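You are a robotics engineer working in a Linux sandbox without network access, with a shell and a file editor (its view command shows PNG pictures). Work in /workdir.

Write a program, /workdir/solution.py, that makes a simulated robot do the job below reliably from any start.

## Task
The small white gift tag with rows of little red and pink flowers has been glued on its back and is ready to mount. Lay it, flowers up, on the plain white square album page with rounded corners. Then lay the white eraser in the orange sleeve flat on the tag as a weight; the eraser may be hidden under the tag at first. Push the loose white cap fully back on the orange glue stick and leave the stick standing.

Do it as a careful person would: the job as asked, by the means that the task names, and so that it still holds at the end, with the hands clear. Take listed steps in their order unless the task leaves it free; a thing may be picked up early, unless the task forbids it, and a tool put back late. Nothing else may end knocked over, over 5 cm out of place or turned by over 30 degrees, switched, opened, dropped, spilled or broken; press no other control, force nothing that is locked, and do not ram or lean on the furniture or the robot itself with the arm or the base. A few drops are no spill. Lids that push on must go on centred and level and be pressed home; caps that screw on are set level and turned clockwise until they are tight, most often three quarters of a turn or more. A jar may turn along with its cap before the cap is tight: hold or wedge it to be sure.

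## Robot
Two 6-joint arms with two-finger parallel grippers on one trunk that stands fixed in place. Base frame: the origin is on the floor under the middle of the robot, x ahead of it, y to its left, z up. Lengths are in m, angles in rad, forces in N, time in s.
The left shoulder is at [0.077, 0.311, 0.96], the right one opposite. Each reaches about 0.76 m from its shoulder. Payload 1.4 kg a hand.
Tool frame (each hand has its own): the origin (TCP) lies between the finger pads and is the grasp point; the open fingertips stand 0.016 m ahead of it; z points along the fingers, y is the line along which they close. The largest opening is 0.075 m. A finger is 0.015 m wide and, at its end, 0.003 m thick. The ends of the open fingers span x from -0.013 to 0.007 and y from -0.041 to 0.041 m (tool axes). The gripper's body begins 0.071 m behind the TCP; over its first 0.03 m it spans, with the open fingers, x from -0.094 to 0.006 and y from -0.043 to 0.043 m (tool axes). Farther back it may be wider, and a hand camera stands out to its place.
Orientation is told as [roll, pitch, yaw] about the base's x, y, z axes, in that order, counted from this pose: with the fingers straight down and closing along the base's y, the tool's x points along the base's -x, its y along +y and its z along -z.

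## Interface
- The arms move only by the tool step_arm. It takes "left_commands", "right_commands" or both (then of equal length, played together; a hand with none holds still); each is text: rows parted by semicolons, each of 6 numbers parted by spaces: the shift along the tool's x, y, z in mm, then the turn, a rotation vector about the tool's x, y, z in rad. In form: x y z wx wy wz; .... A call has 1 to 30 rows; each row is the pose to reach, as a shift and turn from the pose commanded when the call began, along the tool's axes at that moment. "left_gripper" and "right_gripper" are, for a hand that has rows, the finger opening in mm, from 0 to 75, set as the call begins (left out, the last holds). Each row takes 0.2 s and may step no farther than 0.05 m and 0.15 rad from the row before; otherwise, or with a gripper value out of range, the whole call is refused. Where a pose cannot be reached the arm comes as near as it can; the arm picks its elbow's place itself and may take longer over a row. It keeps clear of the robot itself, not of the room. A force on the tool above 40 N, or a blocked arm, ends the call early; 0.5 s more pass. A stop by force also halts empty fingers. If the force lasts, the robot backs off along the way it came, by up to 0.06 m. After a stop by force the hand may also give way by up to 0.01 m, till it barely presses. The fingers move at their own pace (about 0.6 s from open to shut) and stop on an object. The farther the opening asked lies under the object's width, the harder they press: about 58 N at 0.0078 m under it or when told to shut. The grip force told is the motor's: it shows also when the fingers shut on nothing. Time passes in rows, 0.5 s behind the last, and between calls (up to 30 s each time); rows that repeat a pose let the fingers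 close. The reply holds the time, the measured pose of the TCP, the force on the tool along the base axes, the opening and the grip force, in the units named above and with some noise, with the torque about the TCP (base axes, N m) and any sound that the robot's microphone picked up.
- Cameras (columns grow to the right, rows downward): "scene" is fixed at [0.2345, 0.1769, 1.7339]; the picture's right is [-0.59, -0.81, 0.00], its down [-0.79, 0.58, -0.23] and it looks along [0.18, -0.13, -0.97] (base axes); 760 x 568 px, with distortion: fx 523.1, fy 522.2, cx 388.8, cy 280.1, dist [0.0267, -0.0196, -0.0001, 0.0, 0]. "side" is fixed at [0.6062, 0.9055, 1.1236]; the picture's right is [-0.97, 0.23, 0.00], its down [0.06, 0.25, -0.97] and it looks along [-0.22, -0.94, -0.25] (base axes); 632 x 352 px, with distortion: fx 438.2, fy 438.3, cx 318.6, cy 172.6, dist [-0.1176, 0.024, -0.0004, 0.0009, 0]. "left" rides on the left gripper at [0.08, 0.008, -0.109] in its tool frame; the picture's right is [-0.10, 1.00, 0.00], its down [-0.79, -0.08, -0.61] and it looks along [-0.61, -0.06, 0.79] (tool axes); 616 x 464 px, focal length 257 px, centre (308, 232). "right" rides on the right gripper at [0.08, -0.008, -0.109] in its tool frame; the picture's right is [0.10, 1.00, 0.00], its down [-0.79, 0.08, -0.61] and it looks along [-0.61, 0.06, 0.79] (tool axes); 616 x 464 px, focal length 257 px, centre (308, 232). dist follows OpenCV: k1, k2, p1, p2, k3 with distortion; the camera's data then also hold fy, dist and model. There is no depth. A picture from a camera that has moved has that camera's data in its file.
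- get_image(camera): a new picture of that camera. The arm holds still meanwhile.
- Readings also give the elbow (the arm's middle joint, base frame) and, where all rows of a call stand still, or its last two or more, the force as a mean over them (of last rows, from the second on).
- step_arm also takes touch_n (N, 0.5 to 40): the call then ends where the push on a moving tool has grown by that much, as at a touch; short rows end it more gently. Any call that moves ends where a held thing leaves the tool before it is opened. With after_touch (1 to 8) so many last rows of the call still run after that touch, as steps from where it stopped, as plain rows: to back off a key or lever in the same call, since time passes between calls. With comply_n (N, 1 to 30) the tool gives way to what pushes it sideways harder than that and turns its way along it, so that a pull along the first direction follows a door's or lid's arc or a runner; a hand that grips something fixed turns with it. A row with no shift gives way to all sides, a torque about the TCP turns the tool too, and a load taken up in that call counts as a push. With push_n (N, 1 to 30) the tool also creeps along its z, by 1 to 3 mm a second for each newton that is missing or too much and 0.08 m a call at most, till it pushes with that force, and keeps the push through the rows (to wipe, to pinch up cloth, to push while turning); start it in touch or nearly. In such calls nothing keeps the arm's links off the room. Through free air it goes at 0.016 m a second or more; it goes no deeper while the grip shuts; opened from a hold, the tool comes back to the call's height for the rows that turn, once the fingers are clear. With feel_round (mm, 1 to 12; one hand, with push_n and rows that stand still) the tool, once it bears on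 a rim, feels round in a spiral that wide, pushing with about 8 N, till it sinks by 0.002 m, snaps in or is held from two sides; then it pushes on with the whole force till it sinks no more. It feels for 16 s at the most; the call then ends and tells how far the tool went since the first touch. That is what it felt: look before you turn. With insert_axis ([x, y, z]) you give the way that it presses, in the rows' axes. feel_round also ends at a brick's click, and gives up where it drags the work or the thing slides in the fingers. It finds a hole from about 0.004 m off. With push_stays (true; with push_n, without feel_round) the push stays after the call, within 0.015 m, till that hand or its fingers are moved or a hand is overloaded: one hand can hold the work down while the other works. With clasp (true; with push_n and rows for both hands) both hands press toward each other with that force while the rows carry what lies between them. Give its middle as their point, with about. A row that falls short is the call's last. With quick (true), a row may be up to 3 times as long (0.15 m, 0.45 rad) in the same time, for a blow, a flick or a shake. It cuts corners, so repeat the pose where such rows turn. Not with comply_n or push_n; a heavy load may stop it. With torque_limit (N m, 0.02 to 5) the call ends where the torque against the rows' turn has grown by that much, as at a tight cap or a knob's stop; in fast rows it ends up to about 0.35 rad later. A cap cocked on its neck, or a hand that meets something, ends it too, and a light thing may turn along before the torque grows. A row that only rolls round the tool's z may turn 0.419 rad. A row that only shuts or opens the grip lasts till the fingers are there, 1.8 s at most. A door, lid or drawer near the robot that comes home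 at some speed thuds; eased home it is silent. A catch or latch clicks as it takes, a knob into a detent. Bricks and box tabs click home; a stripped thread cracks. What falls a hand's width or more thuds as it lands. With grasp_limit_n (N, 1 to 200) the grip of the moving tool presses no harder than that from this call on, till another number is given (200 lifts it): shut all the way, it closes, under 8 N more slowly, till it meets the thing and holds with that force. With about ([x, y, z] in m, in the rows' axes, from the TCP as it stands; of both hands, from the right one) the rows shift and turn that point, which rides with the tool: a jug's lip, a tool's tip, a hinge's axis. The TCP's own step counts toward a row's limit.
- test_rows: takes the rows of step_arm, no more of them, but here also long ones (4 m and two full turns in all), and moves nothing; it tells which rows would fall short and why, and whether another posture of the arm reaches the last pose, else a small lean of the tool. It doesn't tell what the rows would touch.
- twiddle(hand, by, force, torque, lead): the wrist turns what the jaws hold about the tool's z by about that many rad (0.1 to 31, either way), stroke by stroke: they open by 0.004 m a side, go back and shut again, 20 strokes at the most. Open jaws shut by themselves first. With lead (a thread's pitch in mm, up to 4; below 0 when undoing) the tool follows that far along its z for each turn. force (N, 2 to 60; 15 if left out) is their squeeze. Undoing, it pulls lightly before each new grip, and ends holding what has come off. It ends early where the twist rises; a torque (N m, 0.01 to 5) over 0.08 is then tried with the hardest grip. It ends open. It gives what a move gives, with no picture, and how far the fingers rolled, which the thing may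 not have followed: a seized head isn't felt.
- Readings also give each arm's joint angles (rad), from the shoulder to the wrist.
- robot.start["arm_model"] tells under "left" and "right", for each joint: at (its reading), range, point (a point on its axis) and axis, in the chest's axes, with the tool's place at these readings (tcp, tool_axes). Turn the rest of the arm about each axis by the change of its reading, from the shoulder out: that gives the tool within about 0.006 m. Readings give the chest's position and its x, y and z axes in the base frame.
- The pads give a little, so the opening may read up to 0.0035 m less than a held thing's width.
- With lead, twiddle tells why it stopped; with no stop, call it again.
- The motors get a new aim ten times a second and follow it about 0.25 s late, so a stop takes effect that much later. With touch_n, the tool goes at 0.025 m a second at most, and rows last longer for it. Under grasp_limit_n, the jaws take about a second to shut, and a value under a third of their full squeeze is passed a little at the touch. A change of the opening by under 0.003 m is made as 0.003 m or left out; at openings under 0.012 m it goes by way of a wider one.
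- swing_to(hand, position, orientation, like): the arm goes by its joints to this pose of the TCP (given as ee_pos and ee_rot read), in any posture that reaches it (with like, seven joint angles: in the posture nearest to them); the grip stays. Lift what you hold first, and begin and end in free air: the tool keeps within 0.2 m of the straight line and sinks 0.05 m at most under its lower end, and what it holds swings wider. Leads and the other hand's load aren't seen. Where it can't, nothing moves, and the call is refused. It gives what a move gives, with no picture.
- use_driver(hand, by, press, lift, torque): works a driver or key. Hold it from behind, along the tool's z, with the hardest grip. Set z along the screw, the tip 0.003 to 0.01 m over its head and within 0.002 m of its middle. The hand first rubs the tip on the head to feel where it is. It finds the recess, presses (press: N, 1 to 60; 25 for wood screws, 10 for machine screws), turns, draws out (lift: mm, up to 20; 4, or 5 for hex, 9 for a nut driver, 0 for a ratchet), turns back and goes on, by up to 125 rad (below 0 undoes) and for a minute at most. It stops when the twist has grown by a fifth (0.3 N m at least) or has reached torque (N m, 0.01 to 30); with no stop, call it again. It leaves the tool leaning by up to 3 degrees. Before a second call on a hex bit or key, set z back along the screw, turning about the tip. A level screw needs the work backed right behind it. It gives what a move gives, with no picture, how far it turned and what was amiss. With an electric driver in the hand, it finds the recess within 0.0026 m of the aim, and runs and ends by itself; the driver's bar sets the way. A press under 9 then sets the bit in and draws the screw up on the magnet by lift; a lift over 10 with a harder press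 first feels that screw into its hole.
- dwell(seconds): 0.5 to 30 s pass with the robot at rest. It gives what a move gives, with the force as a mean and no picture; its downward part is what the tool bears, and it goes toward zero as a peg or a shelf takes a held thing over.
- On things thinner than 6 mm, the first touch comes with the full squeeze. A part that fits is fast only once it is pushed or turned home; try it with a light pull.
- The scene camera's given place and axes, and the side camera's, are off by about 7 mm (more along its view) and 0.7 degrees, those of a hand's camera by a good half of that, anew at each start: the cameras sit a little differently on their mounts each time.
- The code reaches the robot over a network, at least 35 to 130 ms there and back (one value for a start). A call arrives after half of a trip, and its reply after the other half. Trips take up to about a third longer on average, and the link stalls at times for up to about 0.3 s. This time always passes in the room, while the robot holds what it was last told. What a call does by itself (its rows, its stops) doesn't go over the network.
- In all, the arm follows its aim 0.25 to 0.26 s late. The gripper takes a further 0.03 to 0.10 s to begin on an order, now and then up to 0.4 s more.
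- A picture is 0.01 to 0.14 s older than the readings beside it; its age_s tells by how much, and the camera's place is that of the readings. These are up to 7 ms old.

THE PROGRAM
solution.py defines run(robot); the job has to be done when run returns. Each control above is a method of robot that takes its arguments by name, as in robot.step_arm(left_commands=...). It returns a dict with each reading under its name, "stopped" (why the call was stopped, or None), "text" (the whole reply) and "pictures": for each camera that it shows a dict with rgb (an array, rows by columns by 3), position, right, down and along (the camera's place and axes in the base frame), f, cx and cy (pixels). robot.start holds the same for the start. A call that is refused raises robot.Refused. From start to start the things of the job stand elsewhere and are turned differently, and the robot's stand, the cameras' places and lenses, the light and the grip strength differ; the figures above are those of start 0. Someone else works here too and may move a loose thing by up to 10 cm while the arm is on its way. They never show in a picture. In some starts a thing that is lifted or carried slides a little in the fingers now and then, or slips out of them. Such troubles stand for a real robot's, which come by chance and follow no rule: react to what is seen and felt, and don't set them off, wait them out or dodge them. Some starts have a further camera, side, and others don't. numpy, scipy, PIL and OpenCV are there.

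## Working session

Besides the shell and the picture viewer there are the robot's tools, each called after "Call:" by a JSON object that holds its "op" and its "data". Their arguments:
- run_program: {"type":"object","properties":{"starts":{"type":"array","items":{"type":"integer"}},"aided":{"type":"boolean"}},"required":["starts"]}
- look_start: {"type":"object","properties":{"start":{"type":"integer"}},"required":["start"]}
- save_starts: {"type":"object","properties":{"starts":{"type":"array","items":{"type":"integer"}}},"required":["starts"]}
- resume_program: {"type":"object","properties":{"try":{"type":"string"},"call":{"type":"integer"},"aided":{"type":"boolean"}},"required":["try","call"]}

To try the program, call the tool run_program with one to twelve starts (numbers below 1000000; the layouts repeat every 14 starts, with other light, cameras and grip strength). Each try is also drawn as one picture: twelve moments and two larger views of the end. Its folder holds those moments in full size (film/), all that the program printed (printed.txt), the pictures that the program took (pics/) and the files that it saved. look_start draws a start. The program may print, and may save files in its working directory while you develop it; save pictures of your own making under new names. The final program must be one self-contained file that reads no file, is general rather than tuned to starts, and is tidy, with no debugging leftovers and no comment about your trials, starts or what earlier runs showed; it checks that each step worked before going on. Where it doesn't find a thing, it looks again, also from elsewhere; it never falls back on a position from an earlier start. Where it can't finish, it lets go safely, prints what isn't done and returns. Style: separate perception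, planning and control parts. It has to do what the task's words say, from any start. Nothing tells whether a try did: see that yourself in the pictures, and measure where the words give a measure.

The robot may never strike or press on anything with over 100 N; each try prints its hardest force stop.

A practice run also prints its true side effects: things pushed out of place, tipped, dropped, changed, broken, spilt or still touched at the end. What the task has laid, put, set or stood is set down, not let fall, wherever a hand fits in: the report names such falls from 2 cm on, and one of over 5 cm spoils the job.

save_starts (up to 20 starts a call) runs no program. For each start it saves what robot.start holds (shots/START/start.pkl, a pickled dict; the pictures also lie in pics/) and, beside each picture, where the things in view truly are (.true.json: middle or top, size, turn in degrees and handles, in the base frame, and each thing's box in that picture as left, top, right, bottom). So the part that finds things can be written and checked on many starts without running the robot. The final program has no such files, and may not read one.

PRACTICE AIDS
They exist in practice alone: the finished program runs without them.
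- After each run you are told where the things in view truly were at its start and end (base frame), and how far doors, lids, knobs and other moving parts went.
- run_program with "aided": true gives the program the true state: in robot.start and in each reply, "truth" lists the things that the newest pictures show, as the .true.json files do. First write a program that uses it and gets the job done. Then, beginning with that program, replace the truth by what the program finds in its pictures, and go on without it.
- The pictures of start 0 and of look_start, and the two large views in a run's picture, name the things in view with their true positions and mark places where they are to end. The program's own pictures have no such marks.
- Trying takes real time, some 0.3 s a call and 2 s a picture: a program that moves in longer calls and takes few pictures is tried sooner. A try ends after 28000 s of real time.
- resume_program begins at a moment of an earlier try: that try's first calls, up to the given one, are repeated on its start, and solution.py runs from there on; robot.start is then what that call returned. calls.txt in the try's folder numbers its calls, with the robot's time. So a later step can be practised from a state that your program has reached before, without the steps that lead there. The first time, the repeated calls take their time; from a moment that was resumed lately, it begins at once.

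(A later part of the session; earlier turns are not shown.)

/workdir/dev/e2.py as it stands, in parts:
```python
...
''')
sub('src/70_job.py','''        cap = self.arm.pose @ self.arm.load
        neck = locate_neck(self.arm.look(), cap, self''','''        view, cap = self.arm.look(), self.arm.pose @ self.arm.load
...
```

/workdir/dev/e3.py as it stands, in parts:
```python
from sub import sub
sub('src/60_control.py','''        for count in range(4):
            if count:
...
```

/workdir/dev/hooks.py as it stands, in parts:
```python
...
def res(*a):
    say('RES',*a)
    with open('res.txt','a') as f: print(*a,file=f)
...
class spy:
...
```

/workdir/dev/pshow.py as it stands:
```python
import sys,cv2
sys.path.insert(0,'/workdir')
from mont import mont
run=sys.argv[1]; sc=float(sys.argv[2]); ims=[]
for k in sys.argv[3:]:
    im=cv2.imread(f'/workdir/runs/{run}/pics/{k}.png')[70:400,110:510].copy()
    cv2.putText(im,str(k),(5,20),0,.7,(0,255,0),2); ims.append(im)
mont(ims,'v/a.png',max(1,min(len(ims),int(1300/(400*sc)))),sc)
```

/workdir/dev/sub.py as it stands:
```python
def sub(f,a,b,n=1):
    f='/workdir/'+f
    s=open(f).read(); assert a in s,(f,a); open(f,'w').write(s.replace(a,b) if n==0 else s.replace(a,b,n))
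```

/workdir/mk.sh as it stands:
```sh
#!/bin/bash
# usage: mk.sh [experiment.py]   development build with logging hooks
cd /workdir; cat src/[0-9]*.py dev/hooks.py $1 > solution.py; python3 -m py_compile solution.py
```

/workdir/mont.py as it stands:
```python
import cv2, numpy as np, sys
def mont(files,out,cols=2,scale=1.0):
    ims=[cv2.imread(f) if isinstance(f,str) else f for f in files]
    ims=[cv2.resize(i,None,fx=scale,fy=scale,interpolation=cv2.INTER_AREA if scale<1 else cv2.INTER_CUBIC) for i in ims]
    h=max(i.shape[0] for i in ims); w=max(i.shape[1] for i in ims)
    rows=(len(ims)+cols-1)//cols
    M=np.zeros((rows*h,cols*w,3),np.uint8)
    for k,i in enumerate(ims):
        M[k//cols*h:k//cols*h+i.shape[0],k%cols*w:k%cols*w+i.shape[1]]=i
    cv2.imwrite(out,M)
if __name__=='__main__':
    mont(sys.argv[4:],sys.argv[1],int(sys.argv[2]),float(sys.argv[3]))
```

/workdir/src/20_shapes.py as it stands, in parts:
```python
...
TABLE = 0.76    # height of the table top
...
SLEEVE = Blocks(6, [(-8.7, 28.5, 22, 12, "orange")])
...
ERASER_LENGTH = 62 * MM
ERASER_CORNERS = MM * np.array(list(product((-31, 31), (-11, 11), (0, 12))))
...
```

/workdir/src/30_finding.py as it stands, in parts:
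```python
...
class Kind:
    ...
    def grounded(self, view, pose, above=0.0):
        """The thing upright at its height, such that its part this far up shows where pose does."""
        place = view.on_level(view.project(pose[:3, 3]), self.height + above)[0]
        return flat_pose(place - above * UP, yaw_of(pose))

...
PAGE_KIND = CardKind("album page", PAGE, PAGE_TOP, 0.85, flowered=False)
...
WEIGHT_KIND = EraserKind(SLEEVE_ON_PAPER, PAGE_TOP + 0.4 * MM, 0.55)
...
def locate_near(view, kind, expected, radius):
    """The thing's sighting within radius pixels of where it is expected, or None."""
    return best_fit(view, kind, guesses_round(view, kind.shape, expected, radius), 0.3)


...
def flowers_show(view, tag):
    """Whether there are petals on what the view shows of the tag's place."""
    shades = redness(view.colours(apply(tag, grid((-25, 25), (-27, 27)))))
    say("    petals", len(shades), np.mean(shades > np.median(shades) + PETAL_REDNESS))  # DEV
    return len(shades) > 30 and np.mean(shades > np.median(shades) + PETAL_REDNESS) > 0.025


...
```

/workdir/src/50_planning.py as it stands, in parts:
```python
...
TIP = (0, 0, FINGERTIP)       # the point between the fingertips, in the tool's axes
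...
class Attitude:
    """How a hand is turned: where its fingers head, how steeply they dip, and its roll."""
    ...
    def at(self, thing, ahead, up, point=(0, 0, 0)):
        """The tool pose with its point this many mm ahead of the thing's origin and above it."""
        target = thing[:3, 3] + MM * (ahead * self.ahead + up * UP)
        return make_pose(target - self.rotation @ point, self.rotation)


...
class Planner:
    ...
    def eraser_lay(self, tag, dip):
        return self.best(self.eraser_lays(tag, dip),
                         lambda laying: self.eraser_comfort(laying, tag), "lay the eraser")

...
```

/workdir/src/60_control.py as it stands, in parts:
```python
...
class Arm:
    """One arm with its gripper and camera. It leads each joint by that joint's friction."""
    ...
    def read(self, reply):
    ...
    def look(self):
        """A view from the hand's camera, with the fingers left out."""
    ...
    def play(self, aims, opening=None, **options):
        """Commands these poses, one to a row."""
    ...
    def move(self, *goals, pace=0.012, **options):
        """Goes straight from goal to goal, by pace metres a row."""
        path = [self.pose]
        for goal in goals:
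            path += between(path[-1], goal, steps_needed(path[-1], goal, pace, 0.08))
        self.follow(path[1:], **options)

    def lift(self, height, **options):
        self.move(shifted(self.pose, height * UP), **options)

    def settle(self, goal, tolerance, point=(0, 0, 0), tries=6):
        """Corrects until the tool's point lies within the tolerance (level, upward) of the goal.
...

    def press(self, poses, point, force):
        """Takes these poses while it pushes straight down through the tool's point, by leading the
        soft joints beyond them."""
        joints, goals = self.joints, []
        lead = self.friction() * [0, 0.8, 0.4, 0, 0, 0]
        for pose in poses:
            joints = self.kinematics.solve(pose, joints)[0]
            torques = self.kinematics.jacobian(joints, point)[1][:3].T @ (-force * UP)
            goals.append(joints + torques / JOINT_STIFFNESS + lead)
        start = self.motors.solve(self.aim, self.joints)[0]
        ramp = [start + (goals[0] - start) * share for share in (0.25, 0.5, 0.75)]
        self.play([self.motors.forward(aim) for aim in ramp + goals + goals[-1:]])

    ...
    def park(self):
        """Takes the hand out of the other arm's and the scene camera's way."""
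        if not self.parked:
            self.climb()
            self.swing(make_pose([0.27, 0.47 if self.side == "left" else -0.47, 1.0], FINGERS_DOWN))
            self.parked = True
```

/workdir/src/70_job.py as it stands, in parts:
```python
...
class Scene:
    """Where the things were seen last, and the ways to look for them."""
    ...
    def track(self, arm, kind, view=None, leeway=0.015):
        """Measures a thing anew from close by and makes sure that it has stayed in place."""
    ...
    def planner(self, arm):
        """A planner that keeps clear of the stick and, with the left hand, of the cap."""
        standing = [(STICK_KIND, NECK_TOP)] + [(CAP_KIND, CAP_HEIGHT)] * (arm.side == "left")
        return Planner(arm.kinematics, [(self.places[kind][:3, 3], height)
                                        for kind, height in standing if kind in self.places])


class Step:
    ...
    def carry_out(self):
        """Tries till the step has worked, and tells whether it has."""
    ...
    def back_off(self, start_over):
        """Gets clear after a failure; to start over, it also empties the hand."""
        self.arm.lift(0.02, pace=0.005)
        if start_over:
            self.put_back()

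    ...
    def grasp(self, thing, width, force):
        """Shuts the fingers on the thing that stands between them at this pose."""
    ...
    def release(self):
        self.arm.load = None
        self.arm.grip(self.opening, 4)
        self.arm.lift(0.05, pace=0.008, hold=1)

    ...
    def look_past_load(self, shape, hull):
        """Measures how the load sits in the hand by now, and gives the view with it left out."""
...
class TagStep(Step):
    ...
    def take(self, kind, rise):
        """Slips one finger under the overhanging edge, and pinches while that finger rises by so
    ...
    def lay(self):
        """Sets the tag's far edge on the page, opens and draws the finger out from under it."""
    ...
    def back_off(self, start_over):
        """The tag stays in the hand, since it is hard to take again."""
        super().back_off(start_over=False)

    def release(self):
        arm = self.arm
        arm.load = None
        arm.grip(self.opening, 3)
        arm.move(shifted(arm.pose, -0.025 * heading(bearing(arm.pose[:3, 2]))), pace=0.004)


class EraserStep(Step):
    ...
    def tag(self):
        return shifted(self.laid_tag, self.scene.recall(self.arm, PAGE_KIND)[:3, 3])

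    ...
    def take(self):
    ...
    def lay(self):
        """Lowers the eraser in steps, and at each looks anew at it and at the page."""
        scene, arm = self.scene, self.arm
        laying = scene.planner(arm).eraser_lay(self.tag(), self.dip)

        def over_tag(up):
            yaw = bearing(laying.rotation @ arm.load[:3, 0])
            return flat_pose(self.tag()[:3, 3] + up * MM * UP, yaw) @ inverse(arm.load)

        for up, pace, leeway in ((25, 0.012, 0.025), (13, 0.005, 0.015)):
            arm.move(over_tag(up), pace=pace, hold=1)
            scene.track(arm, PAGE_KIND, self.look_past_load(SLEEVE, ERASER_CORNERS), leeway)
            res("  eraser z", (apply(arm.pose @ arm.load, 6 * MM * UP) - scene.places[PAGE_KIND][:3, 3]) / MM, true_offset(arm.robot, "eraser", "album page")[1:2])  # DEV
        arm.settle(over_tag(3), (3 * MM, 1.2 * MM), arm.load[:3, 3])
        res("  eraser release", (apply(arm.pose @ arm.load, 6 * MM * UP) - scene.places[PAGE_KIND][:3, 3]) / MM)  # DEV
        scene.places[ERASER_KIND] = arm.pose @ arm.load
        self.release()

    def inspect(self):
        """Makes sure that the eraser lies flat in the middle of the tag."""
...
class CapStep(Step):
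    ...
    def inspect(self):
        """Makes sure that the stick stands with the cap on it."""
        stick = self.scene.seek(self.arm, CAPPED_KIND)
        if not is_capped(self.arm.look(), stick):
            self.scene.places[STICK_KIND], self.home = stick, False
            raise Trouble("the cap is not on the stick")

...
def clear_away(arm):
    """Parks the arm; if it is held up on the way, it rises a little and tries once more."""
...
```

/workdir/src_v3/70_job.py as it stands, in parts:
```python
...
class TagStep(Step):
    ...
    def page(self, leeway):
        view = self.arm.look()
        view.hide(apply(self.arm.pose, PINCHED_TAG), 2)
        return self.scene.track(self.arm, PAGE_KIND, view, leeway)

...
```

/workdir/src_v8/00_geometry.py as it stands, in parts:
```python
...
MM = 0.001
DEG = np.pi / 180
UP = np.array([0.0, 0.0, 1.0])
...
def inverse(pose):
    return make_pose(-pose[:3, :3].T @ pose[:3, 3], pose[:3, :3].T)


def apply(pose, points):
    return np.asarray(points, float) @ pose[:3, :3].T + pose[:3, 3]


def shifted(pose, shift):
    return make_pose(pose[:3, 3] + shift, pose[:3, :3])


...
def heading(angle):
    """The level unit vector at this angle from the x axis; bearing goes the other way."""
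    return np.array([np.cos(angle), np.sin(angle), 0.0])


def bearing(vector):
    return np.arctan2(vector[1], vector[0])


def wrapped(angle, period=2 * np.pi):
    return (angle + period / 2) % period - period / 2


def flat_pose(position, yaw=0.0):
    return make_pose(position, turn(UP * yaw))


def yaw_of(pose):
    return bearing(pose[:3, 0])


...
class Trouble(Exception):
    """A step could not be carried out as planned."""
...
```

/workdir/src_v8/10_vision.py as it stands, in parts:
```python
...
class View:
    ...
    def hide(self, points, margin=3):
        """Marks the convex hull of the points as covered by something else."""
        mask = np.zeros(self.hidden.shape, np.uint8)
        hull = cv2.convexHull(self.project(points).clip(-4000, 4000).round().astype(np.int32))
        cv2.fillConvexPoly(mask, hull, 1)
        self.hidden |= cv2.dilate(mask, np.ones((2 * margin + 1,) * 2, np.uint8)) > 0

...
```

```bash
cd /workdir && cat runs/074_start270/res.txt | cut -c1-220; awk '/ridge/{f=1} f{print} /eraser release/{c++; if(c)exit}' runs/074_start270/dev.txt | cut -c1-170; ls runs/074_start270/pics | grep png | tr '\n' ' '
```

```text
tag on page [-0.54 -3.66] 20 ('true', array([ 1., -3.,  1.]), -150.0, -80.0)
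  eraser z [ 0.15 -0.76 28.65] (array([-1.,  0., 29.]),)
  eraser z [-3.51 -1.48 12.17] (array([-5., -1., 13.]),)
  eraser release [-1.6  -2.62  6.67]
eraser [-2.82  1.35  1.34] ('true', array([-5.,  1.,  7.]), -138.0, -149.0)
TROUBLE the tag no longer shows on the page tag[587,-80,760]-149/0 page[586,-77,761]-80/0 eraser[582,-79,767]-138/0 stick[453,-326,803]-100/0 cap[440,-200,777]-90/0
SLID [-0.85  0.1   0.11  0.31  3.63 -0.3 ]
SLID [-0.39  0.06 -0.23 -0.23 -2.97  0.22]
  over neck [  1.6    0.26 -10.68] (array([-15.,   0.,  61.]),)
  over neck [ 2.14 -0.    0.8 ] (array([-14.,   1.,  50.]),)
  seat [-0.17 -0.12  1.99] tilt [ 5.57 -0.32  0.  ] z 1.7  ((0.852, 2), 6)
  seat [-0.48 -0.07  6.39] tilt [-2.54 -0.28  0.  ] z 5.9  ((0.848, 1), 2)
  seat [-0.96 -0.1  11.93] tilt [-1.25 -0.14  0.  ] z 11.6  ((0.842, 1), 1)
  seat [-0.98 -0.04 13.31] tilt [-0.26 -0.34  0.  ] z 14.1 snap ((0.841, 0), 0)
  seat [-0.96 -0.04 13.26] tilt [-0.63 -0.42  0.  ] z 13.5 snap ((0.841, 0), 0)
  capped 0.79 open 0.45
END tag[587,-80,760]-149/0 page[586,-77,761]-80/0 eraser[582,-79,767]-138/0 stick[450,-326,803]-99/0 cap[450,-326,841]-109/0
    ridge 2.04
    PIC 5 scene
    fits album page [(0.98, 1.0, 1), (0.72, 1.0, 1)]
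  plan lay the tag score 0.63 [(300, 31)]
    l t 25.7 p [575.9 -40.  816.3] lag [-0.5 -3.2 -6. ] lead [  3.  19. -16.   4.  -7.  -5.] F [-5.   3.3  2.3] w 0.0 g 52.1  
    PIC 6 left
    fits album page [(0.94, 0.59, 1), (0.94, 0.59, 1), (0.29, 0.64, 1)]
    level miss -2.1 [ 0.45 -0.45] errors [-0.   0.3  0.3 -2.4  0.4 -0.1 -8.2 -2.9  4. ]
  track album page [-13.09  -4.28   0.01  -0.12   0.16  -0.46]
  plan lay the tag score 0.63 [(300, 31)]
    l t 27.7 p [573.1 -61.4 800.9] lag [ 0.5 -1.9 -4.3] lead [  1.  16. -12.  -5.  -3.   6.] F [-4.3  2.9  1.7] w 0.0 g 51.7  
    PIC 7 left
    fits album page [(0.94, 0.58, 1), (0.94, 0.58, 1), (0.56, 0.6, 1)]
    level miss -0.8 [0.09 0.39] errors [-0.   0.3  0.3 -2.2  0.4  0.1 -8.  -2.9  4.2]
  track album page [-0.24  0.24 -0.01  0.09 -0.27  0.08]
    l t 28.8 p [572.9 -60.9 791. ] lag [ 0.9 -1.4 -2.6] lead [ -1.  13.  -8. -10.  -9.  -7.] F [-3.3  2.2  2.3] w 0.0 g 52.6  
    l t 29.5 p [574.  -63.1 795.1] lag [ 3.4 -2.8 11.4] lead [ -1. -14.  -6.  -2.  -5.  -4.] F [-0.4  0.6 -2.5] w 0.0 g 52.6  
    l t 30.7 p [574.5 -63.1 795.5] lag [ 2.9 -2.8 11. ] lead [ -0. -14.  -3.  -6.  -5.   1.] F [ 0.8 -0.9 -1.4] w 8.1 g 0.1  
    l t 33.9 p [560.2 -40.4 782.8] lag [ 2.8 -0.5 10.5] lead [ -3. -17.   6. -10.  -5.  -3.] F [ 2.4 -2.5 -2.7] w 14.0 g 0.1  
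    l t 35.0 p [557.  -34.8 814.8] lag [0.6 1.6 5.4] lead [ -5. -14.   4.   9.  -8.  -9.] F [ 3.1 -3.5 -3.2] w 14.0 g 0.1  
    l t 36.6 p [556.7 -35.3 814.4] lag [0.9 2.1 5.8] lead [ -6. -16.   5.  10.  -8.  -9.] F [-0.2  0.3  0.3] w 75.0 g 0.1  
    l t 38.8 p [556.6 -36.2 900.5] lag [ 1.8 -0.1  9.7] lead [ -1. -15.  -7.  10.   1.   0.] F [-2.2  0.9 -3.1] w 75.0 g 0.1  
    l t 40.2 p [535.8 -44.  910.3] lag [ -3.1   0.1 -10.1] lead [ 4. 16.  1.  7.  4.  4.] F [-8.3  5.8  0. ] w 75.0 g 0.2  
    l t 41.0 p [536.2 -44.4 911.5] lag [ -3.5   0.5 -11.3] lead [ 4. 19. -0.  9.  4.  4.] F [0.2 0.8 1.7] w 75.0 g 0.2  
    PIC 8 left
    flowers [45. 64.]
    fits album page [(0.99, 0.91, 1), (0.99, 0.91, 1), (0.5, 0.84, 1)]
    level miss -0.4 [ 0.03 -0.32] errors [-0.   0.3  0.4 -2.4  0.6  0.1 -8.1 -3.   3.9]
  track album page [2.21 1.7  0.01 0.05 0.21 0.17]
    PIC 9 left
    flowers [45. 65.]
RES tag on page [-0.54 -3.66] 20 ('true', array([ 1., -3.,  1.]), -150.0, -80.0)
    l t 42.0 p [537.  -44.4 910.8] lag [ -3.4   0.5 -11.2] lead [ 3. 20. -2. 11.  4.  4.] F [-0.7  0.3  1.4] w 75.0 g 0.0  
    l t 43.5 p [461.8 216.2 897.6] lag [-1.9  0.1  2.3] lead [ -1. -17.  16.  -8.  -3.  -1.] F [ 6.7 -2.8  0.3] w 75.0 g 0.0  
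    l t 44.2 p [461.7 216.2 897.4] lag [-1.8  0.1  2.5] lead [ -1. -16.  15.  -7.  -3.  -1.] F [ 4.9 -0.6  1.4] w 75.0 g 0.2  
    PIC 10 left
    fits eraser [(0.85, 1.0, 1), (0.85, 1.0, 1), (0.38, 1.0, 1)]
    level miss 2.5 [ 0.44 -0.92] errors [-0.   0.5  0.2 -2.6  0.6  0.1 -8.9 -3.3  6.1]
  plan move the eraser score 0.62 [(0, 42), (-48, 42)]
    l t 49.1 p [500.8 210.7 807.6] lag [-2.6 -0.6 -4.7] lead [ 6.  9.  7. -9.  9.  4.] F [ 0.6 -0.6  1.5] w 75.0 g 0.2  
    PIC 11 left
    fits eraser [(0.78, 1.0, 1), (0.78, 1.0, 1), (0.78, 1.0, 1)]
    level miss -1.0 [-0.35 -1.79] errors [-0.   0.5  0.1 -2.4  0.6  0.1 -8.9 -3.3  5.6]
  track eraser [-2.74 -1.54  0.01  0.9   1.27  1.29]
  plan move the eraser score 0.62 [(1, 42), (-48, 42)]
    l t 51.2 p [488.8 209.9 785.2] lag [-2.9 -1.3 -4.1] lead [  8.   9.   8. -11.  13.   9.] F [-0.1  0.2  2.6] w 75.0 g 0.0  
    l t 52.0 p [489.2 208.6 786.5] lag [ 1.3 -1.3  5.1] lead [  3. -13.   5.  -5.   4.   3.] F [ 1.5  0.8 -2.2] w 75.0 g 0.0  
    PIC 12 left
    fits eraser [(0.72, 1.0, 1), (0.72, 1.0, 1), (0.72, 1.0, 1)]
    level miss -0.5 [-0.5  -1.55] errors [-0.   0.5  0.1 -2.4  0.6  0.1 -8.9 -3.3  5.4]
  track eraser [ 0.4  -0.47 -0.    0.15 -0.36  0.87]
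    l t 53.3 p [488.7 208.6 775.2] lag [ 0.8 -1.5 -3.2] lead [ 3. 13. -6. -7.  0. -3.] F [-2.2  0.   3.2] w 75.0 g 0.1  
    l t 54.0 p [491.2 207.6 776.9] lag [ 0.2 -1.1 -2.7] lead [ 2. 10. -2. -8. -1. -0.] F [-3.   1.8  1. ] w 75.0 g 0.2  
    l t 56.2 p [492.3 207.3 777.5] lag [-0.9 -0.8 -3.3] lead [ 1.  9. -1. -3. -3. -1.] F [-2.9 -0.3  2.7] w 60.8 g 33.9  
    l t 57.8 p [492.5 208.  796.9] lag [ 3.3 -1.7  6.9] lead [  2. -14.  -7.   9.   1.  -0.] F [-0.3 -0.6 -2.7] w 60.8 g 33.4  
    PIC 13 left
    held 0.03 [0.86, 0.86, 0.86] [ 1.34  0.54  0.73  0.08 -0.89 -0.05]
  plan lay the eraser score 0.87 [(-48, 42)]
    l t 64.5 p [580.2 -77.  801.9] lag [-1.3 -2.3 -3.9] lead [  3.  16. -19.  13.  -8. -11.] F [-8.4  6.   1.3] w 60.8 g 33.3  
    PIC 14 left
    held 0.76 [0.82, 0.82, 0.82] [ 0.01  0.09 -0.05 -0.39  0.17  0.09]
    fits album page [(0.94, 1.0, 1), (0.94, 1.0, 1), (0.94, 1.0, 1)]
    level miss -0.6 [ 0.09 -0.09] errors [-0.   0.6  0.2 -2.5  0.6  0.  -9.  -3.3  5.4]
  track album page [-1.45 -1.5  -0.   -0.02 -0.09 -0.12]
RES   eraser z [ 0.15 -0.76 28.65] (array([-1.,  0., 29.]),)
    l t 65.9 p [576.7 -77.7 785.1] lag [ 1.2 -3.4 -1.4] lead [  2.  10.  -8. -13.  -7.  -7.] F [-6.6  4.4  1. ] w 60.8 g 33.6  
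    PIC 15 left
    held 0.82 [0.87, 0.87, 0.87] [ 0.09  0.04 -0.04 -0.37  0.03  0.29]
    fits album page [(0.97, 0.62, 1), (0.97, 0.62, 1), (0.97, 0.62, 1)]
    level miss -0.2 [0.07 0.03] errors [-0.   0.6  0.2 -2.4  0.7  0.  -9.  -3.3  5.4]
  track album page [-0.21  0.1  -0.   -0.02 -0.03  0.03]
RES   eraser z [-3.51 -1.48 12.17] (array([-5., -1., 13.]),)
    l t 66.8 p [578.8 -78.1 778.3] lag [-3.2  0.6 -9.1] lead [ 1. 12.  8. -8. -6. -5.] F [-2.9  2.2  3.4] w 60.8 g 33.5  
    l t 67.6 p [578.3 -79.1 779.6] lag [ 2.1 -3.1 11.5] lead [  2. -20.   4.  -6.  -2.  -1.] F [ 4.6 -3.4 -2.7] w 60.8 g 33.4  
    l t 68.3 p [579.6 -78.3 779.6] lag [ 3.9 -3.4 14.1] lead [  2. -23.   5. -12.   2.  -2.] F [ 1.5 -0.9 -1.5] w 60.8 g 33.2  
    l t 69.1 p [578.6 -79.  779.9] lag [ 1.5 -3.2 10.9] lead [  3. -19.   4.  -4.  -0.  -1.] F [ 8.  -4.  -2.6] w 60.8 g 34.0  
    l t 69.9 p [578.8 -78.7 779.3] lag [ 3.9 -3.3 12.7] lead [  3. -17.  -4.  -4.   6.  -1.] F [-4.5  2.4 -1.2] w 60.8 g 33.9  
    l t 70.6 p [578.3 -78.6 779.3] lag [ 2.8 -2.6 11.5] lead [  2. -18.   1.  -3.   3.  -0.] F [ 1.1 -0.4 -1.2] w 60.8 g 34.0  
RES   eraser release [-1.6  -2.62  6.67]
000_left.png 000_right.png 000_scene.png 000_side.png 003_scene.png 006_left.png 012_left.png 016_left.png 023_left.png 024_scene.png 027_left.png 029_left.png 041_left.png 042_left.png 046_left.png 049_left.png 052_left.png 058_left.png 061_left.png 063_left.png 073_left.png 080_scene.png 083_right.png 086_right.png 089_right.png 091_right.png 093_right.png 096_right.png 098_right.png 103_right.png 107_right.png 109_right.png 111_right.png 114_right.png 116_right.png 123_right.png 124_right.png 127_scene.png 
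```

```bash
cd /workdir && python3 dev/pshow.py 074_start270 1.05 042_left 063_left 073_left; sed -n 60,76p runs/074_start270/calls.txt; grep -h "eraser release" runs/06[0-8]_*/res.txt runs/07*/res.txt | tr -d '[]' | awk '{print $NF}' | sort -n | tr '\n' ' '; cat runs/063_start76/res.txt | cut -c1-200 | head -20
```

```text
60 70.6 s step_arm
61 72.2 s step_arm
62 74.4 s step_arm
63 74.4 s get_image
64 76.1 s step_arm
65 77.7 s step_arm
66 79.2 s swing_to
67 79.9 s step_arm
68 80.9 s step_arm
69 80.9 s get_image
70 82.5 s swing_to
71 83.2 s step_arm
72 83.3 s get_image
73 84.4 s swing_to
74 85.2 s step_arm
75 85.2 s get_image
76 87.9 s step_arm
6.67 7.13 7.8 7.8 7.81 7.81 7.81 7.82 7.82 7.82 7.83 7.83 7.84 7.86 7.87 7.89 7.9 7.93 7.95 7.97 7.99 8. 8.01 8.01 8.01 8.01 8.02 8.04 8.09 8.09 8.09 8.11 8.15 8.16 8.17 8.17 8.19 8.2 8.27 8.28 8.28 8.32 8.34 8.37 8.37 8.4 8.4 8.41 8.41 8.43 8.46 8.47 8.5 8.5 8.51 8.56 8.62 8.62 8.62 8.63 8.63 8.63 8.64 8.68 8.68 8.72 8.77 8.8 8.82 8.84 8.87 8.95 9.03 9.06 9.1 9.13 9.18 9.2 9.31 9.32 9.34 9.35 9.38 9.54 9.56 9.62 9.64 9.65 9.65 9.72 9.79 9.8 9.82 9.84 9.88 10.18 10.19 10.72 TROUBLE the album page is no longer in its place tag[513,8,798]-146/31 page[531,-38,760]34/0 eraser[500,260,766]-90/0 stick[603,-134,803]88/0 cap[440,-150,777]-90/0
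tag on page [-0.82 -2.47] 2 ('true', array([ 1., -1.,  1.]), -146.0, 34.0)
  eraser z [-0.56  2.44 27.67] (array([-1.,  2., 28.]),)
  eraser z [-0.88 -1.18 19.21] (array([-1., -2., 19.]),)
  eraser release [-0.58 -1.5   8.37]
eraser [-0.75  0.27  0.64] ('true', array([-3., -2.,  6.]), -145.0, -146.0)
SLID [ 1.14  0.1   0.93  0.27  2.68 -0.19]
SLID [-0.24  0.19 -0.26 -0.51 -2.57  0.28]
  over neck [  1.19   0.34 -10.89] (array([-13.,  -5.,  61.]),)
  over neck [-1.35  1.66  2.2 ] (array([-11.,  -6.,  49.]),)
  over neck [0.55 1.43 1.48] (array([-14.,  -6.,  50.]),)
  over neck [0.68 1.02 0.82] (array([-14.,  -6.,  50.]),)
  seat [-0.47 -0.14  0.68] tilt [ 3.06 -0.72  0.  ] z 0.4  ((0.853, 0), 2)
  seat [-1.14 -0.1   6.81] tilt [-0.47 -0.05  0.  ] z 6.0  ((0.847, 2), 1)
  seat [-0.86 -0.17 11.21] tilt [1.16 0.01 0.  ] z 12.1  ((0.842, 1), 1)
  seat [-1.   -0.14 12.59] tilt [1.73 0.2  0.  ] z 14.8 snap ((0.841, 1), 1)
  seat [-0.72 -0.14 12.33] tilt [1.46 0.22 0.  ] z 13.8 snap ((0.841, 1), 1)
  capped 0.68 open 0.44
END tag[532,-39,761]-146/0 page[531,-38,760]34/0 eraser[529,-41,767]-145/0 stick[601,-135,803]88/0 cap[601,-135,841]-95/0
```

View /workdir/v/a.png

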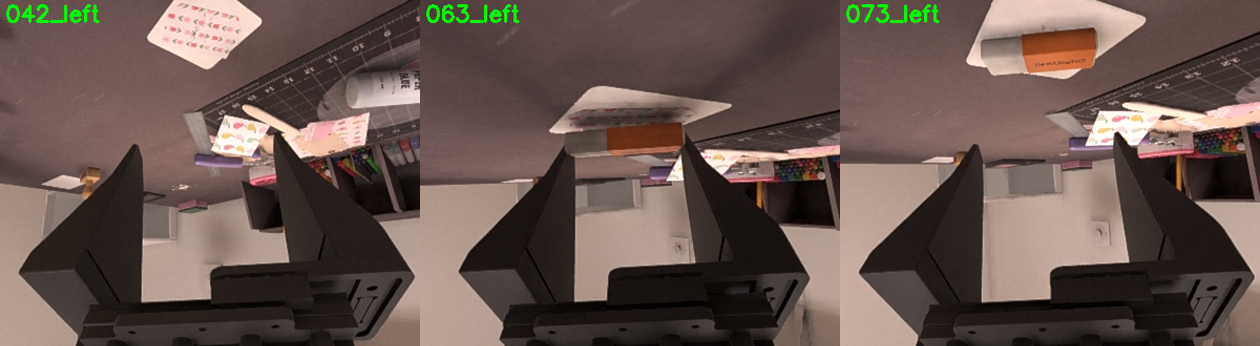

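```bash
cd /workdir && cat > dev/x_drop.py <<'EOF'

def run(robot):
    robot = spy(robot)
    scene, arm, right = Scene(robot), Arm(robot, "left"), Arm(robot, "right")
    clear_away(right)
    tag_step = TagStep(scene, arm); tag_step.carry_out()
    step = EraserStep(scene, arm, tag_step.laid)
    for _ in range(3):
        try:
            step.take(); break
        except Trouble: step.back_off(False)
    laying = scene.planner(arm).eraser_lay(step.tag(), step.dip)
    def over_tag(up):
        yaw = bearing(laying.rotation @ arm.load[:3, 0])
        return flat_pose(step.tag()[:3, 3] + up * MM * UP, yaw) @ inverse(arm.load)
    try:
      for h in (5, 5, 6, 6, 7, 8, 8, 10, 12, 15):
        arm.move(over_tag(25), hold=1)
        scene.track(arm, PAGE_KIND, step.look_past_load(SLEEVE, ERASER_CORNERS), 0.025)
        arm.move(over_tag(h + 7), pace=0.005, hold=1)
        arm.settle(over_tag(h), (3 * MM, 1.2 * MM), arm.load[:3, 3])
        z = (apply(arm.pose @ arm.load, 6 * MM * UP) - scene.places[PAGE_KIND][:3, 3])[2] / MM - 6.8
        place = arm.pose @ arm.load
        step.release()
        view = arm.look()
        weight = locate_near(view, WEIGHT_KIND, WEIGHT_KIND.grounded(view, place), 45)
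        view.hide(apply(weight.pose, ERASER_CORNERS))
        ok = flowers_show(view, step.tag())
        print("drop %.1f" % z, ok, (weight.position - place[:3, 3])[:2] / MM, round(wrapped(yaw_of(weight.pose) - yaw_of(place)) / DEG))
        if not ok: break
        eraser = flat_pose([*weight.position[:2], TABLE + 0.8 * MM], yaw_of(weight.pose))
        taking = Attitude(laying.yaw + wrapped(yaw_of(eraser) + np.pi / 2 - laying.yaw, np.pi), step.dip)
        arm.settle(taking.at(eraser, 2, 17, TIP), (2 * MM, 3 * MM), TIP)
        arm.settle(taking.at(eraser, 2, 6.5, TIP), (1.5 * MM, 1.2 * MM), TIP)
        step.grasp(eraser, ERASER_LENGTH, 40)
        arm.lift(20 * MM, pace=0.006, hold=1)
        step.look_past_load(SLEEVE, ERASER_CORNERS)
    except Exception as e:
        print("stop", repr(e))
EOF
./mk.sh dev/x_drop.py
```

```text
(no output)
```

Call:
{"op": "run_program", "data": {"starts": [261,267,269], "aided": true}}

```text
start 261: the program ran to its end; ended at 266 s after 234 calls; force stops 0; side effects: eraser is still touched; picture: runs/075_start261/film.png
truly, at the start (base frame, m): floral tag middle [0.449, 0.26, 0.772], turned -90.0 degrees; album page middle [0.499, 0.016, 0.76], turned 67.0 degrees; eraser middle [0.45, 0.26, 0.766], turned -90.0 degrees; glue stick middle [0.445, -0.126, 0.803], turned -148.0 degrees; glue core middle [0.445, -0.126, 0.823], slid to -0.0 (shut 0.0, open 0.012); glue stick cap middle [0.39, -0.15, 0.777], turned -90.0 degrees; glue stick knob middle [0.445, -0.126, 0.764], turned to -0.0 degrees (shut 0.0, open 720.0); plain gift tag middle [0.633, 0.465, 0.76], turned 121.0 degrees; tag end middle [0.656, 0.479, 0.76], turned to 0.0 degrees (shut 0.0, open 80.0)
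truly, at the end (base frame, m): floral tag middle [0.499, 0.013, 0.761], turned -115.0 degrees; album page middle [0.498, 0.014, 0.76], turned 67.0 degrees; eraser middle [0.494, 0.012, 0.785], turned -115.0 degrees; glue stick middle [0.445, -0.126, 0.803], turned -148.0 degrees; glue core middle [0.445, -0.126, 0.823], slid to -0.0 (shut 0.0, open 0.012); glue stick knob middle [0.445, -0.126, 0.764], turned to -0.0 degrees (shut 0.0, open 720.0); glue stick cap middle [0.39, -0.15, 0.777], turned -90.0 degrees; bone folder middle [0.736, -0.061, 0.765], turned -174.0 degrees; glue bottle middle [0.751, 0.114, 0.782], turned 146.0 degrees; sewing clip middle [0.717, 0.152, 0.765], turned 4.0 degrees; clip jaw middle [0.719, 0.152, 0.768], turned to 2.0 degrees (shut 0.0, open 32.0); pear card middle [0.725, -0.118, 0.776], turned 23.0 degrees; booklet cover middle [0.764, 0.142, 0.764], turned to -0.0 degrees (shut 0.0, open 178.0); offcut card middle [0.729, -0.171, 0.76], turned 19.0 degrees; booklet middle [0.764, 0.143, 0.763], turned -78.0 degrees; cutting mat middle [0.8, 0.1, 0.761], turned -90.0 degrees
truly, parts that move: glue core slides from 0 (shut) to 12 (open) mm: -0 at the start, -0 to -0 on the way, -0 at the end; glue stick knob turns from 0 (shut) to 720 (open) degrees: -0 at the start, -0 to -0 on the way, -0 at the end; tag end turns from 0 (shut) to 80 (open) degrees: 0 at the start, 0 to 0 on the way, 0 at the end; tag end turns from 0 (shut) to 80 (open) degrees: 0 at the start, 0 to 0 on the way, 0 at the end; clip jaw turns from 0 (shut) to 32 (open) degrees: 2 at the start, 2 to 2 on the way, 2 at the end; tin lid turns from 0 (shut) to 115 (open) degrees: -0 at the start, -0 to -0 on the way, -0 at the end; booklet cover turns from 0 (shut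) to 178 (open) degrees: -0 at the start, -0 to -0 on the way, -0 at the end; tag end turns from 0 (shut) to 80 (open) degrees: -0 at the start, -0 to -0 on the way, -0 at the end
drop 4.1 True [ 1.89 -0.22] 0
drop 1.8 True [1.   1.37] 0
drop 4.6 True [ 0.72 -0.72] 0
drop 6.4 True [0.68 0.58] 0
drop 6.5 True [1.26 0.53] 0
drop 6.4 True [ 0.62 -0.02] 0
drop 7.8 True [ 2.45 -1.34] 0
drop 8.4 True [0.95 0.45] 0
drop 10.0 True [0.98 0.54] 0
drop 13.6 True [0.53 1.13] 0

start 267: the program ran to its end; ended at 249 s after 223 calls; force stops 0; side effects: eraser is still touched; picture: runs/075_start267/film.png
truly, at the start (base frame, m): floral tag middle [0.499, 0.26, 0.772], turned -90.0 degrees; album page middle [0.464, -0.014, 0.76], turned -2.0 degrees; eraser middle [0.5, 0.26, 0.766], turned -90.0 degrees; glue stick middle [0.477, -0.237, 0.803], turned -41.0 degrees; glue stick cap middle [0.44, -0.15, 0.777], turned -90.0 degrees; glue core middle [0.477, -0.237, 0.823], slid to -0.0 (shut 0.0, open 0.012); glue stick knob middle [0.477, -0.237, 0.764], turned to -0.0 degrees (shut 0.0, open 720.0)
truly, at the end (base frame, m): floral tag middle [0.466, -0.012, 0.761], turned -93.0 degrees; album page middle [0.464, -0.014, 0.76], turned -2.0 degrees; eraser middle [0.465, -0.014, 0.784], turned -91.0 degrees; glue stick middle [0.477, -0.237, 0.803], turned -41.0 degrees; glue stick cap middle [0.44, -0.15, 0.777], turned -90.0 degrees; glue core middle [0.477, -0.237, 0.823], slid to -0.0 (shut 0.0, open 0.012); glue stick knob middle [0.477, -0.237, 0.764], turned to -0.0 degrees (shut 0.0, open 720.0); pear card middle [0.775, -0.118, 0.776], turned 23.0 degrees; bone folder middle [0.786, -0.061, 0.765], turned -174.0 degrees;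 glue bottle middle [0.801, 0.114, 0.782], turned 146.0 degrees; clip jaw middle [0.769, 0.152, 0.768], turned to 2.0 degrees (shut 0.0, open 32.0); offcut card middle [0.779, -0.171, 0.76], turned 19.0 degrees; booklet cover middle [0.814, 0.142, 0.764], turned to -0.0 degrees (shut 0.0, open 178.0); booklet middle [0.814, 0.143, 0.763], turned -78.0 degrees; cutting mat middle [0.85, 0.1, 0.761], turned -90.0 degrees; floral-backed gift tag middle [0.83, 0.166, 0.765], turned -177.0 degrees
truly, parts that move: glue core slides from 0 (shut) to 12 (open) mm: -0 at the start, -0 to -0 on the way, -0 at the end; glue stick knob turns from 0 (shut) to 720 (open) degrees: -0 at the start, -0 to -0 on the way, -0 at the end; tag end turns from 0 (shut) to 80 (open) degrees: 0 at the start, 0 to 0 on the way, 0 at the end; clip jaw turns from 0 (shut) to 32 (open) degrees: 2 at the start, 2 to 2 on the way, 2 at the end; tin lid turns from 0 (shut) to 115 (open) degrees: -0 at the start, -0 to -0 on the way, -0 at the end; booklet cover turns from 0 (shut) to 178 (open) degrees: -0 at the start, -0 to -0 on the way, -0 at the end; tag end turns from 0 (shut) to 80 (open) degrees: -0 at the start, -0 to -0 on the way, -0 at the end; tag end turns from 0 (shut) to 80 (open) degrees: 0 at the start, 0 to 0 on the way, 0 at the end
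drop 4.4 True [ 1.8  -0.07] -1
drop 3.0 True [ 0.37 -0.6 ] 0
drop 4.5 True [ 1.49 -0.02] 0
drop 4.1 True [0.67 0.1 ] 0
drop 6.7 True [ 1.18 -0.2 ] 0
drop 5.2 True [0.65 0.36] 0
drop 8.0 True [-0.86 -0.48] -1
drop 7.8 True [2.08 0.39] 0
drop 9.4 True [ 1.6  -0.02] 0
drop 14.8 True [1.27 0.66] 0

start 269: the program ran to its end; ended at 241 s after 217 calls; force stops 0; side effects: eraser is still touched; picture: runs/075_start269/film.png
truly, at the start (base frame, m): floral tag middle [0.499, 0.26, 0.772], turned -90.0 degrees; album page middle [0.531, 0.076, 0.76], turned 136.0 degrees; eraser middle [0.5, 0.26, 0.766], turned -90.0 degrees; glue stick middle [0.544, -0.124, 0.803], turned -104.0 degrees; glue stick cap middle [0.44, -0.15, 0.777], turned -90.0 degrees; glue core middle [0.544, -0.124, 0.823], slid to -0.0 (shut 0.0, open 0.012); glue stick knob middle [0.544, -0.124, 0.764], turned to -0.0 degrees (shut 0.0, open 720.0)
truly, at the end (base frame, m): floral tag middle [0.542, 0.076, 0.761], turned -137.0 degrees; album page middle [0.538, 0.082, 0.76], turned 136.0 degrees; eraser middle [0.54, 0.073, 0.783], turned -137.0 degrees; glue stick middle [0.544, -0.124, 0.803], turned -104.0 degrees; glue core middle [0.544, -0.124, 0.823], slid to -0.0 (shut 0.0, open 0.012); glue stick knob middle [0.544, -0.124, 0.764], turned to -0.0 degrees (shut 0.0, open 720.0); sewing clip middle [0.767, 0.152, 0.765], turned 4.0 degrees; clip jaw middle [0.769, 0.152, 0.768], turned to 2.0 degrees (shut 0.0, open 32.0); glue stick cap middle [0.44, -0.15, 0.777], turned -90.0 degrees; glue bottle middle [0.801, 0.114, 0.782], turned 146.0 degrees; booklet cover middle [0.814, 0.142, 0.764], turned to -0.0 degrees (shut 0.0, open 178.0); booklet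 middle [0.814, 0.143, 0.763], turned -78.0 degrees; bone folder middle [0.786, -0.061, 0.765], turned -174.0 degrees; floral-backed gift tag middle [0.83, 0.166, 0.765], turned -177.0 degrees; pear card middle [0.775, -0.118, 0.776], turned 23.0 degrees; tag end middle [0.83, 0.191, 0.766], turned to -0.0 degrees (shut 0.0, open 80.0)
truly, parts that move: glue core slides from 0 (shut) to 12 (open) mm: -0 at the start, -0 to -0 on the way, -0 at the end; glue stick knob turns from 0 (shut) to 720 (open) degrees: -0 at the start, -0 to -0 on the way, -0 at the end; clip jaw turns from 0 (shut) to 32 (open) degrees: 2 at the start, 2 to 2 on the way, 2 at the end; tag end turns from 0 (shut) to 80 (open) degrees: 0 at the start, 0 to 0 on the way, 0 at the end; tin lid turns from 0 (shut) to 115 (open) degrees: -0 at the start, -0 to -0 on the way, -0 at the end; booklet cover turns from 0 (shut) to 178 (open) degrees: -0 at the start, -0 to -0 on the way, -0 at the end; tag end turns from 0 (shut) to 80 (open) degrees: -0 at the start, -0 to -0 on the way, -0 at the end; tag end turns from 0 (shut) to 80 (open) degrees: 0 at the start, 0 to 0 on the way, 0 at the end
drop 3.1 True [0.45 0.66] 0
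drop 3.0 True [-1.39 -0.97] -1
drop 4.5 True [-0.13 -0.75] 0
drop 5.0 True [ 0.24 -0.81] -1
drop 4.7 True [ 0.15 -0.21] 0
drop 6.2 True [ 0.24 -1.54] 0
drop 6.4 True [ 0.04 -0.19] 0
drop 8.3 True [ 0.89 -0.18] 0
drop 10.2 True [ 0.91 -0.05] -1
drop 13.1 True [ 4.04 -4.73] -3
```

```bash
cd /workdir && cat > dev/e_over.py <<'EOF'
import glob,re,numpy as np
A=[];B=[];N=[]
for f in sorted(glob.glob('/workdir/runs/0[5-9][0-9]_*/dev.txt')):
    L=open(f).read().splitlines()
    ks=[i for i,l in enumerate(L) if l.startswith('RES   eraser release')]
    for k in ks:
        num=lambda l:np.array(re.search(r'\[(.*?)\]',l).group(1).split(),float)
        j=k-1; zs=[]
        while not L[j].startswith('RES   eraser z'):
            if ' l t ' in L[j]: zs.append(num(L[j])[2])
            j-=1
        rel=num(L[k])[2]
        A.append((round(num(L[j])[2],1),f.split('/')[3]))
        if zs: B.append((round(zs[0]-zs[-1]+rel,1),round(min(zs)-zs[-1]+rel,1),len(zs),f.split('/')[3]))
A.sort(); B.sort()
print(len(A),np.percentile([a[0] for a in A],[1,5,25,50,75,95,99]),A[:8])
print(np.percentile([b[0] for b in B],[1,5,25,50,75,95,99]),np.percentile([b[1] for b in B],[1,5,25,50,75,95,99]),B[:12])
EOF
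python3 dev/e_over.py
```

```text
98 [10.794 12.185 14.2   15.75  16.6   18.645 20.942] [(np.float64(10.6), '067_start207'), (np.float64(10.8), '063_start69'), (np.float64(11.8), '063_start82'), (np.float64(11.9), '062_start64'), (np.float64(12.1), '062_start74'), (np.float64(12.2), '061_start52'), (np.float64(12.2), '068_start214'), (np.float64(12.2), '074_start270')]
[ 7.697  8.07   9.15   9.9   11.475 13.045 14.227] [ 6.7    7.47   8.     8.4    8.975  9.8   10.215] [(np.float64(7.6), np.float64(7.1), 6, '072_start279'), (np.float64(7.7), np.float64(6.7), 6, '074_start270'), (np.float64(7.8), np.float64(7.8), 1, '067_start207'), (np.float64(7.8), np.float64(7.8), 1, '068_start220'), (np.float64(7.9), np.float64(7.3), 3, '061_start54'), (np.float64(8.1), np.float64(7.8), 2, '067_start203'), (np.float64(8.1), np.float64(8.1), 1, '066_start97'), (np.float64(8.2), np.float64(7.9), 2, '063_start69'), (np.float64(8.3), np.float64(6.9), 5, '062_start67'), (np.float64(8.3), np.float64(8.3), 1, '061_start59'), (np.float64(8.3), np.float64(8.3), 1, '063_start65'), (np.float64(8.4), np.float64(8.4), 1, '062_start66')]
```

```bash
cd /workdir && cp -r src src_v9 && cd dev && python3 - <<'EOF'
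from sub import sub
sub('src/60_control.py','''    def press(self, poses, point, force):''','''    def ease_down(self, goal, point):
        """Lowers the tool's point nearly to the goal; with no new lead it does not overshoot."""
        for _ in range(8):
            miss = apply(goal, point) - apply(self.pose, point)
            res("  ease", miss / MM)  # DEV
            if miss[2] > -2 * MM:
                return
            self.play([shifted(self.aim, share * miss) for share in (0.35, 0.7)])
        raise Trouble(f"the {self.side} hand does not get down to its place")

    def press(self, poses, point, force):''')
sub('src/70_job.py','''        for up, pace, leeway in ((25, 0.012, 0.025), (13, 0.005, 0.015)):''','''        for up, pace, leeway in ((27, 0.012, 0.025), (16, 0.005, 0.015)):''')
sub('src/70_job.py','''        arm.settle(over_tag(3), (3 * MM, 1.2 * MM), arm.load[:3, 3])
''','''        arm.ease_down(over_tag(4), arm.load[:3, 3])
''')
sub('src/70_job.py','''        """Lowers the eraser in steps, and at each looks anew at it and at the page."""''','''        """Lowers the eraser in steps, and at each looks anew at it and at the page. It lets go
        just short of the tag, which must not be pressed."""''')
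EOF
cd /workdir; cat > dev/x_ease.py <<'EOF'

def run(robot):
    robot = spy(robot)
    scene, arm, right = Scene(robot), Arm(robot, "left"), Arm(robot, "right")
    clear_away(right)
    tag_step = TagStep(scene, arm); tag_step.carry_out()
    step = EraserStep(scene, arm, tag_step.laid)
    for _ in range(3):
        try:
            step.take(); break
        except Trouble: step.back_off(False)
    release = step.release; step.release = lambda: None
    for k in range(6):
        step.lay()
        arm.lift(0.03); arm.move(shifted(arm.pose, 0.03 * heading(1.6 + (k - 3) * 0.8)))
    step.release = release; step.lay(); step.inspect(); arm.park()
EOF
./mk.sh dev/x_ease.py
```

```text
(no output)
```

Call:
{"op": "run_program", "data": {"starts": [270], "aided": true}}

```text
start 270: the program ran to its end; ended at 126 s after 108 calls; force stops 0; side effects: none; picture: runs/076_start270/film.png
truly, at the start (base frame, m): floral tag middle [0.499, 0.21, 0.772], turned -90.0 degrees; album page middle [0.586, -0.077, 0.76], turned -80.0 degrees; eraser middle [0.5, 0.21, 0.766], turned -90.0 degrees; glue stick middle [0.453, -0.326, 0.803], turned -100.0 degrees; glue core middle [0.453, -0.326, 0.823], slid to -0.0 (shut 0.0, open 0.012); glue stick cap middle [0.44, -0.2, 0.777], turned -90.0 degrees; glue stick knob middle [0.453, -0.326, 0.764], turned to -0.0 degrees (shut 0.0, open 720.0); plain gift tag middle [0.683, 0.415, 0.76], turned 121.0 degrees
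truly, at the end (base frame, m): floral tag middle [0.588, -0.078, 0.761], turned -147.0 degrees; album page middle [0.586, -0.077, 0.76], turned -80.0 degrees; eraser middle [0.583, -0.077, 0.767], turned -148.0 degrees; glue stick middle [0.453, -0.326, 0.803], turned -100.0 degrees; glue core middle [0.453, -0.326, 0.823], slid to -0.0 (shut 0.0, open 0.012); glue stick knob middle [0.453, -0.326, 0.764], turned to -0.0 degrees (shut 0.0, open 720.0); glue stick cap middle [0.44, -0.2, 0.777], turned -90.0 degrees
truly, parts that move: glue core slides from 0 (shut) to 12 (open) mm: -0 at the start, -0 to -0 on the way, -0 at the end; glue stick knob turns from 0 (shut) to 720 (open) degrees: -0 at the start, -0 to -0 on the way, -0 at the end; clip jaw turns from 0 (shut) to 32 (open) degrees: 2 at the start, 2 to 2 on the way, 2 at the end; tag end turns from 0 (shut) to 80 (open) degrees: 0 at the start, 0 to 0 on the way, 0 at the end; tin lid turns from 0 (shut) to 115 (open) degrees: -0 at the start, -0 to -0 on the way, -0 at the end; booklet cover turns from 0 (shut) to 178 (open) degrees: -0 at the start, -0 to -0 on the way, -0 at the end; tag end turns from 0 (shut) to 80 (open) degrees: -0 at the start, -0 to -0 on the way, -0 at the end; tag end turns from 0 (shut) to 80 (open) degrees: 0 at the start, 0 to 0 on the way, 0 at the end
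```

```bash
cd /workdir && cut -c1-60 runs/076_start270/res.txt | tr -d '[]' | awk '/eraser z/{printf "z%s ", $5} /ease /&&!/release/{printf "(%s %s %s) ", $2,$3,$4} /release/{print "=>",$3,$4,$5}'
```

```text
z29.84 z17.83 (0.58 -2.18 -7.83) (3.29 -1.38 1.63) => -2.79 -1.25 8.36
z29.87 z16.17 (2.37 -2.37 -6.18) (-0.83 -0.19 -3.37) (-0.43 0.02 -3.19) (0. -0.09 -1.65) => 0.44 -2.43 11.65
z28.32 z22.6 (0.43 -1.72 -12.6) (3.19 -2.83 3.09) => -2.8 0.38 6.91
z29. z19.54 (1.62 -1.16 -9.54) (3.57 -1.27 2.26) => -3.16 -1.18 7.73
z25.73 z16.16 (1.53 -2.25 -6.17) (-0.36 -0.66 -2.67) (0.48 -0.37 -1.73) => -0.01 -2.18 11.73
z28.24 z16.14 (1.9 -1.99 -6.14) (-0.9 -0.78 -3.27) (-0.29 -0.07 -2.87) (-0.1 0.12 -2.28) (0.67 -0.25 1.7) => -0.22 -2.32 8.29
z26.95 z17.21 (1.89 -0.89 -7.22) (1.79 -0.94 -1.63) => -1.35 -1.61 11.63
```

```bash
cd /workdir/dev && python3 - <<'EOF'
from sub import sub
sub('src/60_control.py','''        """Lowers the tool's point nearly to the goal; with no new lead it does not overshoot."""
        for _ in range(8):
''','''        """Lowers the tool's point to the goal or a little under it, in steps so short that a
        joint which breaks free does not slip far."""
        for _ in range(20):
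''')
sub('src/60_control.py','''            if miss[2] > -2 * MM:
                return
            self.play([shifted(self.aim, share * miss) for share in (0.35, 0.7)])
''','''            if miss[2] > 0:
                return
            self.play([shifted(self.aim, np.r_[miss[:2] / 4, -1.5 * MM])])
''')
sub('src/70_job.py','''arm.ease_down(over_tag(4),''','''arm.ease_down(over_tag(6.5),''')
sub('src/70_job.py','''((27, 0.012, 0.025), (16, 0.005, 0.015))''','''((27, 0.012, 0.025), (15, 0.005, 0.015))''')
EOF
cd /workdir; ./mk.sh dev/x_ease.py; cat > dev/ease.sh <<'EOF'
for d in /workdir/runs/$1_*; do echo ${d##*/}; cut -c1-60 $d/res.txt | tr -d '[]' | awk '/eraser z/{printf "z%s ", $5} /ease /&&!/release/{printf "%s ", $4} /release/{print "=>",$3,$4,$5}'; done
EOF
chmod +x dev/ease.sh
```

```text
(no output)
```

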